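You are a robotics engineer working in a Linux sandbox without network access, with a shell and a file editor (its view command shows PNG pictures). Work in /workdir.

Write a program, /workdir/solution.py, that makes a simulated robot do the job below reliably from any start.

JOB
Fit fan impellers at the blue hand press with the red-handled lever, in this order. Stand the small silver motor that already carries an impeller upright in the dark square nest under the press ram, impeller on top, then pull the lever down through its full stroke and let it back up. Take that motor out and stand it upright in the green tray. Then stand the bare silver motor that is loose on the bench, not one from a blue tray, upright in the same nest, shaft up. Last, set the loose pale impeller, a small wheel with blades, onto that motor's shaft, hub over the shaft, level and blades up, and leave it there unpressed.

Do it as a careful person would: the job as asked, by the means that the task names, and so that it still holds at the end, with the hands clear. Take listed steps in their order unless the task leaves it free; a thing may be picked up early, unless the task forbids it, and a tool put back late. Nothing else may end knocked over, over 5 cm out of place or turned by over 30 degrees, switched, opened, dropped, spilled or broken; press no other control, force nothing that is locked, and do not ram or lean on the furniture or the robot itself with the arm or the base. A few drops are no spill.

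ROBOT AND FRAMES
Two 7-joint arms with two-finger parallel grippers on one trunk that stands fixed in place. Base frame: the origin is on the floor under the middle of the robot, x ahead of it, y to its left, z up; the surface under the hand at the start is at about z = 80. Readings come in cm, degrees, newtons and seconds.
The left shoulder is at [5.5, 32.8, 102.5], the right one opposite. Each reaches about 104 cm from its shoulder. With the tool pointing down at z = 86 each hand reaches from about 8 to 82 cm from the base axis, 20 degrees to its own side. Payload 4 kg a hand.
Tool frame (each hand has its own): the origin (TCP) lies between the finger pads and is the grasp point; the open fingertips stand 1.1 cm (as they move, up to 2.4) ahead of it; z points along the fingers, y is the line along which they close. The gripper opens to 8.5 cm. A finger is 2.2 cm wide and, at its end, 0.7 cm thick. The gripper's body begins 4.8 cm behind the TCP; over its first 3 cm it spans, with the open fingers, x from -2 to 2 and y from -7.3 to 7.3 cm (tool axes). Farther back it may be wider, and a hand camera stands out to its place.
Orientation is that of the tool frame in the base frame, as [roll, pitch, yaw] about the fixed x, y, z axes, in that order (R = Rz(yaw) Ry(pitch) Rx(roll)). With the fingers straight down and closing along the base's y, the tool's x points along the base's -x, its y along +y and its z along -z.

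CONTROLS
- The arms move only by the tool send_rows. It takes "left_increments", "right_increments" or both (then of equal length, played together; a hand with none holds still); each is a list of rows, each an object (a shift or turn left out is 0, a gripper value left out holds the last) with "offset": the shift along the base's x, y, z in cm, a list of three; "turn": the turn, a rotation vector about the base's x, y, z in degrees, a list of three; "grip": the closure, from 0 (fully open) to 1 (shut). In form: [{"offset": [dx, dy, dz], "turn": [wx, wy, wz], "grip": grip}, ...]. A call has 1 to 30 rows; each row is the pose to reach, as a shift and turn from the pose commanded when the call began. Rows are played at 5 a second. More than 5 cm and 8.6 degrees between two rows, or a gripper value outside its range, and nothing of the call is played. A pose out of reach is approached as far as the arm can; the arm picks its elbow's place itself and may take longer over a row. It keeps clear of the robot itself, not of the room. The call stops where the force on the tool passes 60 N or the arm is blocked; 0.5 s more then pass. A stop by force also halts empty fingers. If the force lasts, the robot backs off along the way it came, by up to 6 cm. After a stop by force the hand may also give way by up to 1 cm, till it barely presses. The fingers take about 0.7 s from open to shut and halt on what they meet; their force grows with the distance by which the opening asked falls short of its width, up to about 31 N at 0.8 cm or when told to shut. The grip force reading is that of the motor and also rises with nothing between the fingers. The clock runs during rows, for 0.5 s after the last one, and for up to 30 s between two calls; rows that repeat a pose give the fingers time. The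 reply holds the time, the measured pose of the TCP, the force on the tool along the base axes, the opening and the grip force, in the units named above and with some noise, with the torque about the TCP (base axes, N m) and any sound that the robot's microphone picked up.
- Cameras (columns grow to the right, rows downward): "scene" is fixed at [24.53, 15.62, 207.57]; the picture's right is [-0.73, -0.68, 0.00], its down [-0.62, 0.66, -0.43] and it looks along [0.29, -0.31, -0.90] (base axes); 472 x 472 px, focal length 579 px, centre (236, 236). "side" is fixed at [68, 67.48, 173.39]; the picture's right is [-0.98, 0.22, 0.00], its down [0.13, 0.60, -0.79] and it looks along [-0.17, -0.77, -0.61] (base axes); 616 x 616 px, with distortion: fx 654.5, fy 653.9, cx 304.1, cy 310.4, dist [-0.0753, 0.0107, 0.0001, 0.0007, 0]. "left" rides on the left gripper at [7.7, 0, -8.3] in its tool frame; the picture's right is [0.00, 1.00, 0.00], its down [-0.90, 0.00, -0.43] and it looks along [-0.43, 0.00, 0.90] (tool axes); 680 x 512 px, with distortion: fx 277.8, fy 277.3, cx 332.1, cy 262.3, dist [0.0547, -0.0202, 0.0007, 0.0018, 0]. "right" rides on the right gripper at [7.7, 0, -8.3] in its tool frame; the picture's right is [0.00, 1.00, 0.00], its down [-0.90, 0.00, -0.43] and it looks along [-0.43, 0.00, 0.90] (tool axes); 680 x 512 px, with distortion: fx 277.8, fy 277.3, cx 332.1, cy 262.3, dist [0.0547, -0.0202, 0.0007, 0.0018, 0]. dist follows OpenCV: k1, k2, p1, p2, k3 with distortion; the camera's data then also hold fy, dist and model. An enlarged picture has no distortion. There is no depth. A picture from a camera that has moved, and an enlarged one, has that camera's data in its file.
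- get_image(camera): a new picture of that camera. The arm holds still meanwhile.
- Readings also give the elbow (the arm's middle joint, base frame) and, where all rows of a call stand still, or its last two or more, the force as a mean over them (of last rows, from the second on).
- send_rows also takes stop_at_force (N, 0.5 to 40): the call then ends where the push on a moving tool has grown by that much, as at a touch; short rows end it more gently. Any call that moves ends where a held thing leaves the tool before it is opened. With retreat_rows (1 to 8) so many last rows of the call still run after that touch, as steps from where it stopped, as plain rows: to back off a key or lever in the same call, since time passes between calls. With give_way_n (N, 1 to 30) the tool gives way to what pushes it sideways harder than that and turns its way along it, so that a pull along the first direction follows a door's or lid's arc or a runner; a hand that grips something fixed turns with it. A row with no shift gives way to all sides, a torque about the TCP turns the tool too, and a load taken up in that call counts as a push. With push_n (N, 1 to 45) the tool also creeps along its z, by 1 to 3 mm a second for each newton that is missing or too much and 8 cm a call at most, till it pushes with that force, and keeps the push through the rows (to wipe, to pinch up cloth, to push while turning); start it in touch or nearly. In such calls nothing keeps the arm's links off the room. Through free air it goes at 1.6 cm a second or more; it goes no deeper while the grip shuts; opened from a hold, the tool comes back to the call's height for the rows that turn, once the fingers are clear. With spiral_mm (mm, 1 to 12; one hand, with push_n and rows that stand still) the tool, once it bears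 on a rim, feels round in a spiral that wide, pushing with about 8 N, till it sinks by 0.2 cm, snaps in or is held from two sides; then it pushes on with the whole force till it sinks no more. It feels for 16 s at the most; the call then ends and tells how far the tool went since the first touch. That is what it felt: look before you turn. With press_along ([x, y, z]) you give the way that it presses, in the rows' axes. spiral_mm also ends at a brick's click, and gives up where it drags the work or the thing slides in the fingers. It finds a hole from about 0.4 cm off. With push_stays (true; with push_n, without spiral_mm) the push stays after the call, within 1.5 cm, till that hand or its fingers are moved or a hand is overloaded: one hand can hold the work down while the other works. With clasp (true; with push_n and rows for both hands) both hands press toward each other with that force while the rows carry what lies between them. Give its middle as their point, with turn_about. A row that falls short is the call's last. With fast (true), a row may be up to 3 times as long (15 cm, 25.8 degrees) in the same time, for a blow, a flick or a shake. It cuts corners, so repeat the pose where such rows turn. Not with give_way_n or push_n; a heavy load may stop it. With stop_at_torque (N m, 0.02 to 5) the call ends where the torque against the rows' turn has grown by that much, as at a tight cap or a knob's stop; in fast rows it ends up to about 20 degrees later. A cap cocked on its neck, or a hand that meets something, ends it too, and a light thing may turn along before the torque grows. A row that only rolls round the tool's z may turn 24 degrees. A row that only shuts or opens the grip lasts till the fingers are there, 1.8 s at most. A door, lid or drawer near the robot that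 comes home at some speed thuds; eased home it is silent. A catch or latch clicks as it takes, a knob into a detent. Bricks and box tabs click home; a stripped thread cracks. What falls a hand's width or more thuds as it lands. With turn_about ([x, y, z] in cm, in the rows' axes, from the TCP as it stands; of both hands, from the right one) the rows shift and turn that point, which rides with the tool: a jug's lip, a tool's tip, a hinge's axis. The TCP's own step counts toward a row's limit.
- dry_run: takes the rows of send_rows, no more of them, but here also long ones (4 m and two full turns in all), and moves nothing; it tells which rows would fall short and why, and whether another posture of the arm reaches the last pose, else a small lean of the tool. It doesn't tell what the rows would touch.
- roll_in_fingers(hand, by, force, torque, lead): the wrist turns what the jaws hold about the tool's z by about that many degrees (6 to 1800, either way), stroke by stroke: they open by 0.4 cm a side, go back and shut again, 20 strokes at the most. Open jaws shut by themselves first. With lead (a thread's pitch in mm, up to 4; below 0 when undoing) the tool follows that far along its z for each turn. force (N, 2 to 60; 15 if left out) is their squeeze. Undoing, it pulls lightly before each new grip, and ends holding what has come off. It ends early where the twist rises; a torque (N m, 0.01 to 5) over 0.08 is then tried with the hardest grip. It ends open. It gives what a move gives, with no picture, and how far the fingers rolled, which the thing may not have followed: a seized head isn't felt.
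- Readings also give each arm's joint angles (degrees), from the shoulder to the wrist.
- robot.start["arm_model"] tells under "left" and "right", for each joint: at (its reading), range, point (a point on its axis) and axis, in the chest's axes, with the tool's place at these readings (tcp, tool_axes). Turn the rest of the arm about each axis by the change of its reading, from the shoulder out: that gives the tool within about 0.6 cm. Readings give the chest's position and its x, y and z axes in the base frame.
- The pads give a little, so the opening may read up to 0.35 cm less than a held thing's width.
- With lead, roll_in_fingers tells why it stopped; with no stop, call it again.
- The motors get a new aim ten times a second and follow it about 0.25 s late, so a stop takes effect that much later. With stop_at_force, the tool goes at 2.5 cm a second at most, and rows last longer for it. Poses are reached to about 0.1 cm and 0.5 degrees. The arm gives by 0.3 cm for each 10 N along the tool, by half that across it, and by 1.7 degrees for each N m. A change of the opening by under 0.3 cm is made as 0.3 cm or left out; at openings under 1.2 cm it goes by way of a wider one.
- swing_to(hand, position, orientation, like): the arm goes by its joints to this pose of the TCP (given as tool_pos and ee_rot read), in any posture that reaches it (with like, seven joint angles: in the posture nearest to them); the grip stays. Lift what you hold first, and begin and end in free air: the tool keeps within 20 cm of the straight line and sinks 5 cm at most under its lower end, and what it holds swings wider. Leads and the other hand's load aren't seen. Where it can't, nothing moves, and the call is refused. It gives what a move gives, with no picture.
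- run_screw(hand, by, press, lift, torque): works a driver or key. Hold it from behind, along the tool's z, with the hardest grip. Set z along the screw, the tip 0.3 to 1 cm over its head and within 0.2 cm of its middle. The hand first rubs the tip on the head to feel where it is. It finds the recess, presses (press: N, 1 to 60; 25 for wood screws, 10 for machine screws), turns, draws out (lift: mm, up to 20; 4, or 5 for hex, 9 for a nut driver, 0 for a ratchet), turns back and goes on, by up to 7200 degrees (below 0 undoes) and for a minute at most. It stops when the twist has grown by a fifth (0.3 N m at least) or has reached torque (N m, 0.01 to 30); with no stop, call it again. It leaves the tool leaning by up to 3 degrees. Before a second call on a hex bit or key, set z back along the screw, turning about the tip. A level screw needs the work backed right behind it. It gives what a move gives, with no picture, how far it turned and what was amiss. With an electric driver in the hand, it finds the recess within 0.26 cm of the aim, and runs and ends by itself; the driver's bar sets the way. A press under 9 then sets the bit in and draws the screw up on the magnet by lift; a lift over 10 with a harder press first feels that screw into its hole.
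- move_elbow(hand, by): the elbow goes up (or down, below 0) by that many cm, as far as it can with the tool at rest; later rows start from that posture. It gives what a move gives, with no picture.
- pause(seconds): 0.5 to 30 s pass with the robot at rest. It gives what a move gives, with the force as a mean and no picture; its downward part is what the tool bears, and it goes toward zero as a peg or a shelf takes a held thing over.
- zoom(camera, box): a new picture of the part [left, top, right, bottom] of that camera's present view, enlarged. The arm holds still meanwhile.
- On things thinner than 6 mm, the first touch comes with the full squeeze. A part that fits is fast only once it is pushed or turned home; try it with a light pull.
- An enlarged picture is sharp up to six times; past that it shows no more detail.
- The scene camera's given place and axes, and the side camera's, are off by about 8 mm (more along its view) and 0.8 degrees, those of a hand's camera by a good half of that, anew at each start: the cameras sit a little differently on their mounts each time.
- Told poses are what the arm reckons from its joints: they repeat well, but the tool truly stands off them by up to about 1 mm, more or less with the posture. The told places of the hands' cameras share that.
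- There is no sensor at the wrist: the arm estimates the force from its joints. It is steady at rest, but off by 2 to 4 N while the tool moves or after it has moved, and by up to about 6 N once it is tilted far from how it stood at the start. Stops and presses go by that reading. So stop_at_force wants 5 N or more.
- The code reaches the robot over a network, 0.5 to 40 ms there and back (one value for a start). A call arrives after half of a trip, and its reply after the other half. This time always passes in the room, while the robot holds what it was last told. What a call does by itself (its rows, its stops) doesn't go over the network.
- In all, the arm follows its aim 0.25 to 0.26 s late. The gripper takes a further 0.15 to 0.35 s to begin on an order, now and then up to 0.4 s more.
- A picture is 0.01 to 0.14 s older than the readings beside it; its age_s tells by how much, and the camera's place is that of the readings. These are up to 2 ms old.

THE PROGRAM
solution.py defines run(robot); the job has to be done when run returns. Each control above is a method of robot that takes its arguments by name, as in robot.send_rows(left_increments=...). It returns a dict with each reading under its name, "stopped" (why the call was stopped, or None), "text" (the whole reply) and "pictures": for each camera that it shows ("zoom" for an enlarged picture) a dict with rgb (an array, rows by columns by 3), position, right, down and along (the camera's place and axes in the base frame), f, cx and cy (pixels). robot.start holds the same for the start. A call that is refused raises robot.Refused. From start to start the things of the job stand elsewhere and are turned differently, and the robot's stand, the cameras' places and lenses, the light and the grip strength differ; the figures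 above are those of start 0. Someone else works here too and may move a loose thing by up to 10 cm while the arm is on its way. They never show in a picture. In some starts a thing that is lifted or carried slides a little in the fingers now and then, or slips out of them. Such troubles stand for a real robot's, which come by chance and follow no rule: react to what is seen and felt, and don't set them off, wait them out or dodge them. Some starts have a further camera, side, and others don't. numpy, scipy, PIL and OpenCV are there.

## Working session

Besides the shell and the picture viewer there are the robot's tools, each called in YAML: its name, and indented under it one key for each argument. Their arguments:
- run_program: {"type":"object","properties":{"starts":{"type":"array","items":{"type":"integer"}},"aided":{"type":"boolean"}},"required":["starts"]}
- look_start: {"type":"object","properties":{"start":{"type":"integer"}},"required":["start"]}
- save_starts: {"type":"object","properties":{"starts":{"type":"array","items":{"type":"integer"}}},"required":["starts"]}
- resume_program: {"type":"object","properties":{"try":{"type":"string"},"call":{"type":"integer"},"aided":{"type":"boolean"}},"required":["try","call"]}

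Start 0 reads:
time: 0.0
left_tool_pos: [37.33, 33.52, 112.94]
left_ee_rot: [180.0, 0.0, -180.0]
left_force: [0.0, 0.0, 0.0]
left_ft_torque: [0.0, 0.0, 0.0]
left_grip_width: 8.53
left_gripper_force: 0.0
left_joint angles: [-106.4, -14.7, -83.1, 89.9, -14.6, 91.8, -157.1]
left_elbow: [8.1, 21.81, 143.0]
right_tool_pos: [37.34, -33.56, 112.94]
right_ee_rot: [179.9, 0.0, -179.9]
right_force: [0.0, 0.0, 0.0]
right_ft_torque: [0.0, 0.0, 0.0]
right_grip_width: 8.53
right_gripper_force: 0.0
right_joint angles: [-107.8, -17.9, -80.0, 89.9, -17.8, 93.2, -152.7]
right_elbow: [9.11, -19.81, 142.3]
chest position: [0.01, -0.0, 102.48]
chest axes: [[1.0, 0.0, 0.0], [0.0, 1.0, 0.0], [0.0, 0.0, 1.0]]
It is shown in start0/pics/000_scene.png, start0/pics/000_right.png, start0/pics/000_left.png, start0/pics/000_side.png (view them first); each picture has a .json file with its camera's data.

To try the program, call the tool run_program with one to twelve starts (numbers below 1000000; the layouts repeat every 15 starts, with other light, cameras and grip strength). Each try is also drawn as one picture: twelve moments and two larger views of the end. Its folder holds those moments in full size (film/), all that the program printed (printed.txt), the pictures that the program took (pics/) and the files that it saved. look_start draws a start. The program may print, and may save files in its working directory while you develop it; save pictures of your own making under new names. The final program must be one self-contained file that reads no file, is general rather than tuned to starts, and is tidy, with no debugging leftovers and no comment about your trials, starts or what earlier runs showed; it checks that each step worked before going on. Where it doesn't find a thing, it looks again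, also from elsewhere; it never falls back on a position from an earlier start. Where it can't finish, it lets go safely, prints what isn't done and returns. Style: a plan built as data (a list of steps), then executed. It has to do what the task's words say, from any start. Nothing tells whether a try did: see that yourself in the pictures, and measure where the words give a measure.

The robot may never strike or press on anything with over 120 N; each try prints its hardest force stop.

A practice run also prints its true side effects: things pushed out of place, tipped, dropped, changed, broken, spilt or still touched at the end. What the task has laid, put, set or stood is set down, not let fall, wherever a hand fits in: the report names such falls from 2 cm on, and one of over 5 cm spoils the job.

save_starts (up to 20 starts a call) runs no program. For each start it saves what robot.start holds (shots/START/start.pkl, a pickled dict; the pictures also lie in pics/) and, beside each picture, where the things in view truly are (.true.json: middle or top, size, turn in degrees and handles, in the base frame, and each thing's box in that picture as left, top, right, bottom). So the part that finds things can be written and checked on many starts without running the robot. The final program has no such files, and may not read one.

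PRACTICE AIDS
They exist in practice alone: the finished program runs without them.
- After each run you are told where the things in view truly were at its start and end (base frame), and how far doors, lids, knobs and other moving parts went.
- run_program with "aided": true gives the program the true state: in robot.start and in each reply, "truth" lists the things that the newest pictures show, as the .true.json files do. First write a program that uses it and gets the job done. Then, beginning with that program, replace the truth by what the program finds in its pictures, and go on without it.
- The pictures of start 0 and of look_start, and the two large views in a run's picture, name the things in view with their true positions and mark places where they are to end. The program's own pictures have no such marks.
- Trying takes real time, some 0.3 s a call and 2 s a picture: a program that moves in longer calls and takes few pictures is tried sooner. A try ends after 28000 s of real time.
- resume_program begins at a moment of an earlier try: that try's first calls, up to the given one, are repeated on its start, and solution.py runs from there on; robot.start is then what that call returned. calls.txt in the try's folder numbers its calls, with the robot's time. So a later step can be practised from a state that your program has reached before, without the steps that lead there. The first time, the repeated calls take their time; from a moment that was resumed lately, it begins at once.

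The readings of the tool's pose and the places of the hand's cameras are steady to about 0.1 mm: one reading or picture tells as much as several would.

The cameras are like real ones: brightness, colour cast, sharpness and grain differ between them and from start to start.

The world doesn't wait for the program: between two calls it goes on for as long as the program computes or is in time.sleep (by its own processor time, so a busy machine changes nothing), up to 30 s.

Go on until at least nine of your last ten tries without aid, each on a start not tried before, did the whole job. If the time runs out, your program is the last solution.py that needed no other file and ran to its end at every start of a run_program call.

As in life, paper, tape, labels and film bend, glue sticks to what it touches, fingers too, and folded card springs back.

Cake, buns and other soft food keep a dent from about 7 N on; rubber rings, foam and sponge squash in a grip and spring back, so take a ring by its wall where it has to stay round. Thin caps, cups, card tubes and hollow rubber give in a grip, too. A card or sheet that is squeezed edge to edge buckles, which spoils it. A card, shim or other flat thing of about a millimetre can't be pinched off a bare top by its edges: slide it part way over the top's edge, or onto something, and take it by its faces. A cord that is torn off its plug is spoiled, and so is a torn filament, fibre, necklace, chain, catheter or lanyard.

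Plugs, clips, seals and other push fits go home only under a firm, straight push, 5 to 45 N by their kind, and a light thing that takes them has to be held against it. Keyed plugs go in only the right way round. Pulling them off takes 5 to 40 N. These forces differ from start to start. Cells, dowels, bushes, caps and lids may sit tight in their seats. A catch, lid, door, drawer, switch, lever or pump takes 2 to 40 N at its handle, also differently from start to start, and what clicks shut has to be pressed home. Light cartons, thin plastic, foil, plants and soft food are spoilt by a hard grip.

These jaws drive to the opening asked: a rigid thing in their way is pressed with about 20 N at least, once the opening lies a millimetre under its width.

```bash
cd /workdir; ls -laR . | head -60; nproc; free -g; python3 -c "import numpy, scipy, cv2, PIL; print(numpy.__version__, scipy.__version__, cv2.__version__, PIL.__version__)"; for f in start0/pics/*.json; do echo $f; cat $f; echo; done
```

```text
.:
total 16
drwxr-xr-x  4 agent agent 4096 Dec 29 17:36 .
drwxr-xr-x 22 root  root  4096 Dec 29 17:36 ..
drwxr-xr-x  2 agent agent 4096 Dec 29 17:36 pics
drwxr-xr-x  3 agent agent 4096 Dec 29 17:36 start0

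./pics:
total 8
drwxr-xr-x 2 agent agent 4096 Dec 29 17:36 .
drwxr-xr-x 4 agent agent 4096 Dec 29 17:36 ..

./start0:
total 12
drwxr-xr-x 3 agent agent 4096 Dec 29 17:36 .
drwxr-xr-x 4 agent agent 4096 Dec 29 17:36 ..
drwxr-xr-x 2 agent agent 4096 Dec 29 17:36 pics

./start0/pics:
total 1580
drwxr-xr-x 2 agent agent   4096 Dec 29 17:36 .
drwxr-xr-x 3 agent agent   4096 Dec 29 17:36 ..
-rw-r--r-- 1 agent agent    271 Jan  1  1970 000_left.json
-rw-r--r-- 1 agent agent 364322 Jan  1  1970 000_left.png
-rw-r--r-- 1 agent agent    270 Jan  1  1970 000_right.json
-rw-r--r-- 1 agent agent 389288 Jan  1  1970 000_right.png
-rw-r--r-- 1 agent agent    197 Jan  1  1970 000_scene.json
-rw-r--r-- 1 agent agent 317200 Jan  1  1970 000_scene.png
-rw-r--r-- 1 agent agent    273 Jan  1  1970 000_side.json
-rw-r--r-- 1 agent agent 514978 Jan  1  1970 000_side.png
2
               total        used        free      shared  buff/cache   available
Mem:               3           0           3           0           0           3
Swap:              0           0           0
2.3.5 1.16.1 4.12.0 12.3.0
start0/pics/000_left.json
{"position": [29.65, 33.64, 121.13], "right": [-0.0007, 1.0, 0.0006], "down": [0.9024, 0.0004, 0.4309], "along": [0.4309, 0.0008, -0.9024], "f": 277.8, "cx": 332.1, "cy": 262.3, "fy": 277.3, "dist": [0.0547, -0.0202, 0.0007, 0.0018, 0], "model": "radial", "age_s": 0.041}
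start0/pics/000_right.json
{"position": [29.71, -33.55, 121.3], "right": [-0.001, 1.0, 0.0017], "down": [0.9021, 0.0001, 0.4314], "along": [0.4314, 0.0019, -0.9021], "f": 277.8, "cx": 332.1, "cy": 262.3, "fy": 277.3, "dist": [0.0547, -0.0202, 0.0007, 0.0018, 0], "model": "radial", "age_s": 0.026}
start0/pics/000_scene.json
{"position": [24.53, 15.62, 207.57], "right": [-0.7301, -0.6834, 0.0], "down": [-0.6172, 0.6594, -0.4292], "along": [0.2933, -0.3133, -0.9032], "f": 579.1, "cx": 236.0, "cy": 236.0, "age_s": 0.045}
start0/pics/000_side.json
{"position": [68.0, 67.48, 173.39], "right": [-0.9765, 0.2155, 0.0], "down": [0.1313, 0.5951, -0.7929], "along": [-0.1709, -0.7743, -0.6094], "f": 654.5, "cx": 304.1, "cy": 310.4, "fy": 653.9, "dist": [-0.0753, 0.0107, 0.0001, 0.0007, 0], "model": "radial", "age_s": 0.051}
```

View /workdir/start0/pics/000_scene.png

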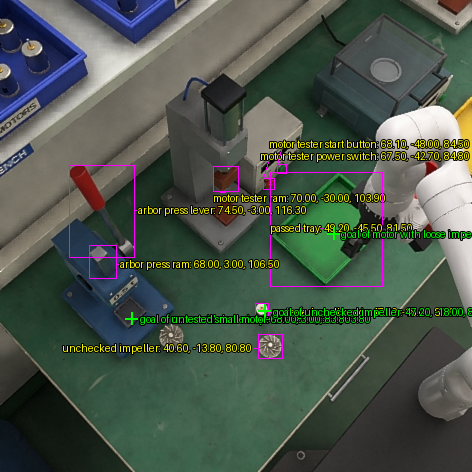

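View /workdir/start0/pics/000_side.png

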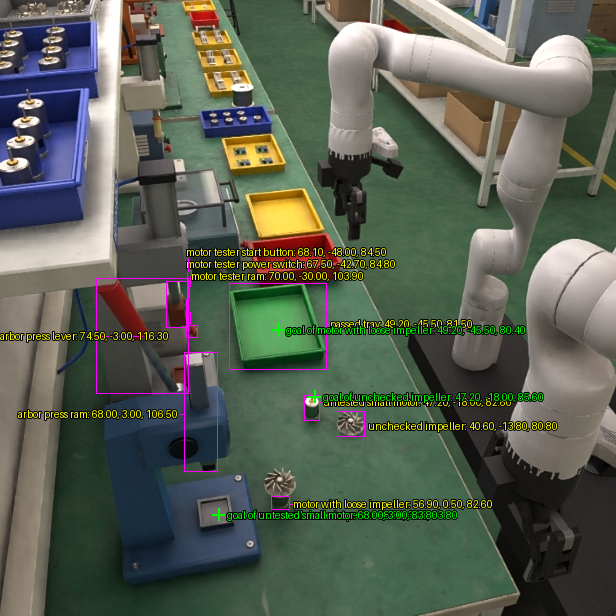

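View /workdir/start0/pics/000_left.png

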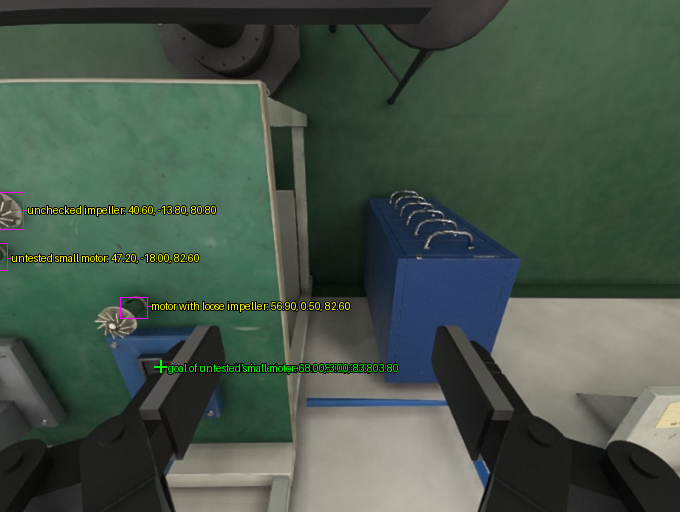

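View /workdir/start0/pics/000_right.png

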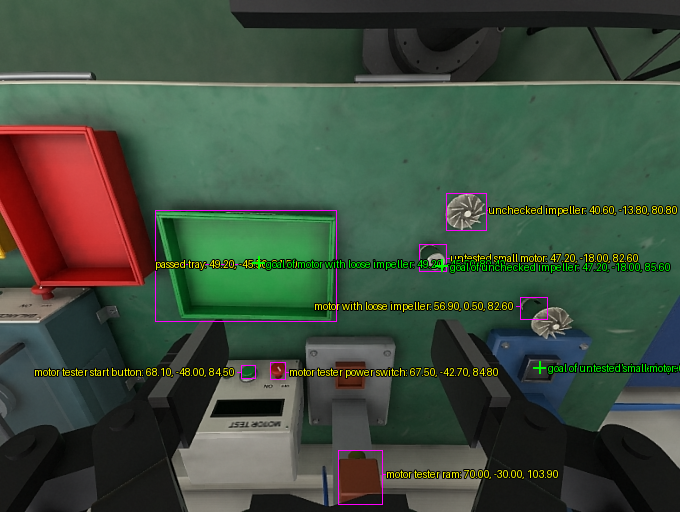

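save_starts:
  starts: [0,1,2,3,4,5,6,7,8,9,10,11,12,13,14]

```text
shots/0: start.pkl, pics/000_scene.true.json, pics/000_right.true.json, pics/000_left.true.json, pics/000_side.true.json
shots/1: start.pkl, pics/000_scene.true.json, pics/000_right.true.json, pics/000_left.true.json, pics/000_side.true.json
shots/2: start.pkl, pics/000_scene.true.json, pics/000_right.true.json, pics/000_left.true.json, pics/000_side.true.json
shots/3: start.pkl, pics/000_scene.true.json, pics/000_right.true.json, pics/000_left.true.json, pics/000_side.true.json
shots/4: start.pkl, pics/000_scene.true.json, pics/000_right.true.json, pics/000_left.true.json, pics/000_side.true.json
shots/5: start.pkl, pics/000_scene.true.json, pics/000_right.true.json, pics/000_left.true.json, pics/000_side.true.json
shots/6: start.pkl, pics/000_scene.true.json, pics/000_right.true.json, pics/000_left.true.json, pics/000_side.true.json
shots/7: start.pkl, pics/000_scene.true.json, pics/000_right.true.json, pics/000_left.true.json, pics/000_side.true.json
shots/8: start.pkl, pics/000_scene.true.json, pics/000_right.true.json, pics/000_left.true.json, pics/000_side.true.json
shots/9: start.pkl, pics/000_scene.true.json, pics/000_right.true.json, pics/000_left.true.json, pics/000_side.true.json
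shots/10: start.pkl, pics/000_scene.true.json, pics/000_right.true.json, pics/000_left.true.json, pics/000_side.true.json
shots/11: start.pkl, pics/000_scene.true.json, pics/000_right.true.json, pics/000_left.true.json, pics/000_side.true.json
shots/12: start.pkl, pics/000_scene.true.json, pics/000_right.true.json, pics/000_left.true.json, pics/000_side.true.json
shots/13: start.pkl, pics/000_scene.true.json, pics/000_right.true.json, pics/000_left.true.json, pics/000_side.true.json
shots/14: start.pkl, pics/000_scene.true.json, pics/000_right.true.json, pics/000_left.true.json, pics/000_side.true.json
```

```bash
cd /workdir; ls shots/0 shots/0/pics; cat shots/0/pics/000_scene.true.json; echo; cat shots/0/pics/000_right.true.json; echo; python3 -c "
import pickle
d=pickle.load(open('shots/0/start.pkl','rb'))
for k,v in d.items():
    if k=='pictures':
        for c,p in v.items(): print(c,{a:(b if a!='rgb' else b.shape) for a,b in p.items()})
    else: print(k,v)
"
```

```text
shots/0:
pics
start.pkl

shots/0/pics:
000_left.json
000_left.png
000_left.true.json
000_right.json
000_right.png
000_right.true.json
000_scene.json
000_scene.png
000_scene.true.json
000_side.json
000_side.png
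000_side.true.json
{"time_s": 0.0, "things": [{"name": "motor with loose impeller", "centre": [56.9, 0.5, 82.6], "size": [2.8, 2.8, 5.3], "yaw": 3.0, "tilt": 0, "foot_top_z": [80.0, 85.3]}, {"name": "arbor press nest", "top": [68.0, 3.0, 83.8], "size": [4.2, 4.2], "yaw": -90.0}, {"name": "arbor press lever", "centre": [74.5, -3.0, 116.3], "handles": [[76.3, -3.0, 122.1]], "moves": "turns", "axis": [0.0, -1.0, 0.0], "pivot": [71.0, -3.0, 104.9], "now": -0.0, "shut_open": [0.0, 100.0], "box": [69, 165, 134, 257]}, {"name": "passed tray", "top": [49.2, -45.5, 80.4], "size": [22.8, 15.8], "yaw": -92.0}, {"name": "untested small motor", "centre": [47.2, -18.0, 82.6], "size": [2.8, 2.8, 5.3], "yaw": 145.0, "tilt": 0, "foot_top_z": [80.0, 85.3], "box": [255, 303, 268, 320]}, {"name": "unchecked impeller", "centre": [40.6, -13.8, 80.8], "size": [5.2, 5.2, 1.6], "yaw": 82.0, "tilt": 0, "foot_top_z": [80.0, 81.5], "box": [258, 334, 282, 358]}, {"name": "motor tester ram", "centre": [70.0, -30.0, 103.9], "moves": "slides", "axis": [0.0, 0.0, -1.0], "now": 0.0, "shut_open": [0.0, 8.5], "box": [213, 166, 238, 191]}, {"name": "passed tray", "centre": [49.2, -45.5, 81.5], "size": [24.0, 17.0, 3.0], "yaw": -92.0, "tilt": 0, "foot_top_z": [80.0, 83.0], "box": [270, 172, 382, 286]}, {"name": "motor tester power switch", "centre": [67.5, -42.7, 84.8], "handles": [[67.1, -42.7, 84.8]], "moves": "turns", "axis": [1.0, 0.0, 0.0], "pivot": [69.0, -42.7, 84.8], "now": 0.0, "shut_open": [0.0, 70.0], "box": [263, 178, 274, 189]}, {"name": "arbor press ram", "centre": [68.0, 3.0, 106.5], "moves": "slides", "axis": [0.0, 0.0, -1.0], "now": -0.0, "shut_open": [0.0, 6.0], "box": [89, 245, 116, 278]}, {"name": "motor tester start button", "centre": [68.1, -48.0, 84.5], "handles": [[67.7, -48.0, 84.5]],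 "moves": "slides", "axis": [1.0, 0.0, 0.0], "now": -0.0, "shut_open": [0.0, 0.4], "box": [277, 164, 286, 173]}]}
{"time_s": 0.0, "things": [{"name": "motor with loose impeller", "centre": [56.9, 0.5, 82.6], "size": [2.8, 2.8, 5.3], "yaw": 3.0, "tilt": 0, "foot_top_z": [80.0, 85.3], "box": [520, 297, 547, 319]}, {"name": "arbor press nest", "top": [68.0, 3.0, 83.8], "size": [4.2, 4.2], "yaw": -90.0}, {"name": "arbor press lever", "centre": [74.5, -3.0, 116.3], "handles": [[76.3, -3.0, 122.1]], "moves": "turns", "axis": [0.0, -1.0, 0.0], "pivot": [71.0, -3.0, 104.9], "now": -0.0, "shut_open": [0.0, 100.0]}, {"name": "passed tray", "top": [49.2, -45.5, 80.4], "size": [22.8, 15.8], "yaw": -92.0}, {"name": "untested small motor", "centre": [47.2, -18.0, 82.6], "size": [2.8, 2.8, 5.3], "yaw": 145.0, "tilt": 0, "foot_top_z": [80.0, 85.3], "box": [419, 244, 446, 271]}, {"name": "unchecked impeller", "centre": [40.6, -13.8, 80.8], "size": [5.2, 5.2, 1.6], "yaw": 82.0, "tilt": 0, "foot_top_z": [80.0, 81.5], "box": [446, 193, 486, 230]}, {"name": "motor tester ram", "centre": [70.0, -30.0, 103.9], "moves": "slides", "axis": [0.0, 0.0, -1.0], "now": 0.0, "shut_open": [0.0, 8.5], "box": [338, 450, 382, 504]}, {"name": "passed tray", "centre": [49.2, -45.5, 81.5], "size": [24.0, 17.0, 3.0], "yaw": -92.0, "tilt": 0, "foot_top_z": [80.0, 83.0], "box": [155, 210, 336, 321]}, {"name": "motor tester power switch", "centre": [67.5, -42.7, 84.8], "handles": [[67.1, -42.7, 84.8]], "moves": "turns", "axis": [1.0, 0.0, 0.0], "pivot": [69.0, -42.7, 84.8], "now": 0.0, "shut_open": [0.0, 70.0], "box": [270, 362, 285, 379]}, {"name": "arbor press ram", "centre": [68.0, 3.0, 106.5], "moves": "slides", "axis": [0.0, 0.0, -1.0], "now": -0.0, "shut_open": [0.0, 6.0]}, {"name": "motor tester start button",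 "centre": [68.1, -48.0, 84.5], "handles": [[67.7, -48.0, 84.5]], "moves": "slides", "axis": [1.0, 0.0, 0.0], "now": -0.0, "shut_open": [0.0, 0.4], "box": [241, 365, 255, 378]}]}
stopped None
text time: 0.0
left_tool_pos: [37.33, 33.52, 112.94]
left_ee_rot: [180.0, 0.0, -180.0]
left_force: [0.0, 0.0, 0.0]
left_ft_torque: [0.0, 0.0, 0.0]
left_grip_width: 8.53
left_gripper_force: 0.0
left_joint angles: [-106.4, -14.7, -83.1, 89.9, -14.6, 91.8, -157.1]
left_elbow: [8.1, 21.81, 143.0]
right_tool_pos: [37.34, -33.56, 112.94]
right_ee_rot: [179.9, 0.0, -179.9]
right_force: [0.0, 0.0, 0.0]
right_ft_torque: [0.0, 0.0, 0.0]
right_grip_width: 8.53
right_gripper_force: 0.0
right_joint angles: [-107.8, -17.9, -80.0, 89.9, -17.8, 93.2, -152.7]
right_elbow: [9.11, -19.81, 142.3]
chest position: [0.01, -0.0, 102.48]
chest axes: [[1.0, 0.0, 0.0], [0.0, 1.0, 0.0], [0.0, 0.0, 1.0]]
time 0.0
left_tool_pos [37.33, 33.52, 112.94]
left_ee_rot [180.0, 0.0, -180.0]
left_force [0.0, 0.0, 0.0]
left_ft_torque [0.0, 0.0, 0.0]
left_grip_width 8.53
left_gripper_force 0.0
left_joint angles [-106.4, -14.7, -83.1, 89.9, -14.6, 91.8, -157.1]
left_elbow [8.1, 21.81, 143.0]
right_tool_pos [37.34, -33.56, 112.94]
right_ee_rot [179.9, 0.0, -179.9]
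right_force [0.0, 0.0, 0.0]
right_ft_torque [0.0, 0.0, 0.0]
right_grip_width 8.53
right_gripper_force 0.0
right_joint angles [-107.8, -17.9, -80.0, 89.9, -17.8, 93.2, -152.7]
right_elbow [9.11, -19.81, 142.3]
chest position [0.01, -0.0, 102.48]
chest axes [[1.0, 0.0, 0.0], [0.0, 1.0, 0.0], [0.0, 0.0, 1.0]]
scene {'position': array([ 24.53,  15.62, 207.57]), 'right': array([-0.7301, -0.6834,  0.    ]), 'down': array([-0.6172,  0.6594, -0.4292]), 'along': array([ 0.2933, -0.3133, -0.9032]), 'f': 579.1, 'cx': 236.0, 'cy': 236.0, 'age_s': 0.045, 'rgb': (472, 472, 3)}
right {'position': array([ 29.71, -33.55, 121.3 ]), 'right': array([-0.001 ,  1.    ,  0.0017]), 'down': array([9.021e-01, 1.000e-04, 4.314e-01]), 'along': array([ 0.4314,  0.0019, -0.9021]), 'f': 277.8, 'cx': 332.1, 'cy': 262.3, 'fy': 277.3, 'dist': array([ 0.0547, -0.0202,  0.0007,  0.0018,  0.    ]), 'model': 'radial', 'age_s': 0.026, 'rgb': (512, 680, 3)}
left {'position': array([ 29.65,  33.64, 121.13]), 'right': array([-7.e-04,  1.e+00,  6.e-04]), 'down': array([9.024e-01, 4.000e-04, 4.309e-01]), 'along': array([ 4.309e-01,  8.000e-04, -9.024e-01]), 'f': 277.8, 'cx': 332.1, 'cy': 262.3, 'fy': 277.3, 'dist': array([ 0.0547, -0.0202,  0.0007,  0.0018,  0.    ]), 'model': 'radial', 'age_s': 0.041, 'rgb': (512, 680, 3)}
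side {'position': array([ 68.  ,  67.48, 173.39]), 'right': array([-0.9765,  0.2155,  0.    ]), 'down': array([ 0.1313,  0.5951, -0.7929]), 'along': array([-0.1709, -0.7743, -0.6094]), 'f': 654.5, 'cx': 304.1, 'cy': 310.4, 'fy': 653.9, 'dist': array([-0.0753,  0.0107,  0.0001,  0.0007,  0.    ]), 'model': 'radial', 'age_s': 0.051, 'rgb': (616, 616, 3)}
arm_model {'left': {'at': [-106.38, -14.72, -83.15, 89.86, -14.6, 91.85, -157.06], 'range': [[-175.0, 175.0], [-126.0, 126.0], [-175.0, 175.0], [2.0, 145.0], [-175.0, 175.0], [-117.0, 117.0], [-175.0, 175.0]], 'point': [[6.0, 33.0, -12.84], [5.48, 32.85, 0.0], [6.38, 27.54, 20.35], [8.13, 21.85, 40.54], [27.56, 29.41, 41.05], [37.31, 33.53, 41.4], [37.32, 33.52, 24.66]], 'axis': [[0.0, 0.0, -1.0], [-0.9594, -0.2819, 0.0], [0.0716, -0.2437, 0.9672], [-0.3852, 0.8877, 0.2522], [0.9202, 0.3901, 0.0326], [-0.3903, 0.9207, 0.0003], [0.0003, 0.0004, -1.0]], 'slides': [False, False, False, False, False, False, False], 'tcp': [37.33, 33.53, 10.45], 'tool_axes': [[-1.0, -0.0005, -0.0003], [-0.0005, 1.0, 0.0004], [0.0003, 0.0004, -1.0]]}, 'right': {'at': [-107.82, -17.93, -80.01, 89.86, -17.76, 93.2, -152.65], 'range': [[-175.0, 175.0], [-126.0, 126.0], [-175.0, 175.0], [2.0, 145.0], [-175.0, 175.0], [-117.0, 117.0], [-175.0, 175.0]], 'point': [[6.0, -33.0, -12.84], [5.49, -32.84, 0.0], [6.86, -26.47, 20.02], [9.14, -19.77, 39.84], [27.92, -28.78, 40.81], [37.32, -33.62, 41.4], [37.34, -33.58, 24.65]], 'axis': [[0.0, 0.0, 1.0], [0.952, -0.3061, 0.0], [-0.0942, -0.2931, -0.9514], [0.4519, 0.8389, -0.3032], [-0.8873, 0.4579, -0.0557], [0.4585, 0.8887, 0.0014], [-0.0006, -0.0013, 1.0]], 'slides': [False, False, False, False, False, False, False], 'tcp': [37.35, -33.56, 10.45], 'tool_axes': [[-1.0, -0.001, -0.0006], [-0.001, 1.0, 0.0013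], [0.0006, 0.0013, -1.0]]}}
```

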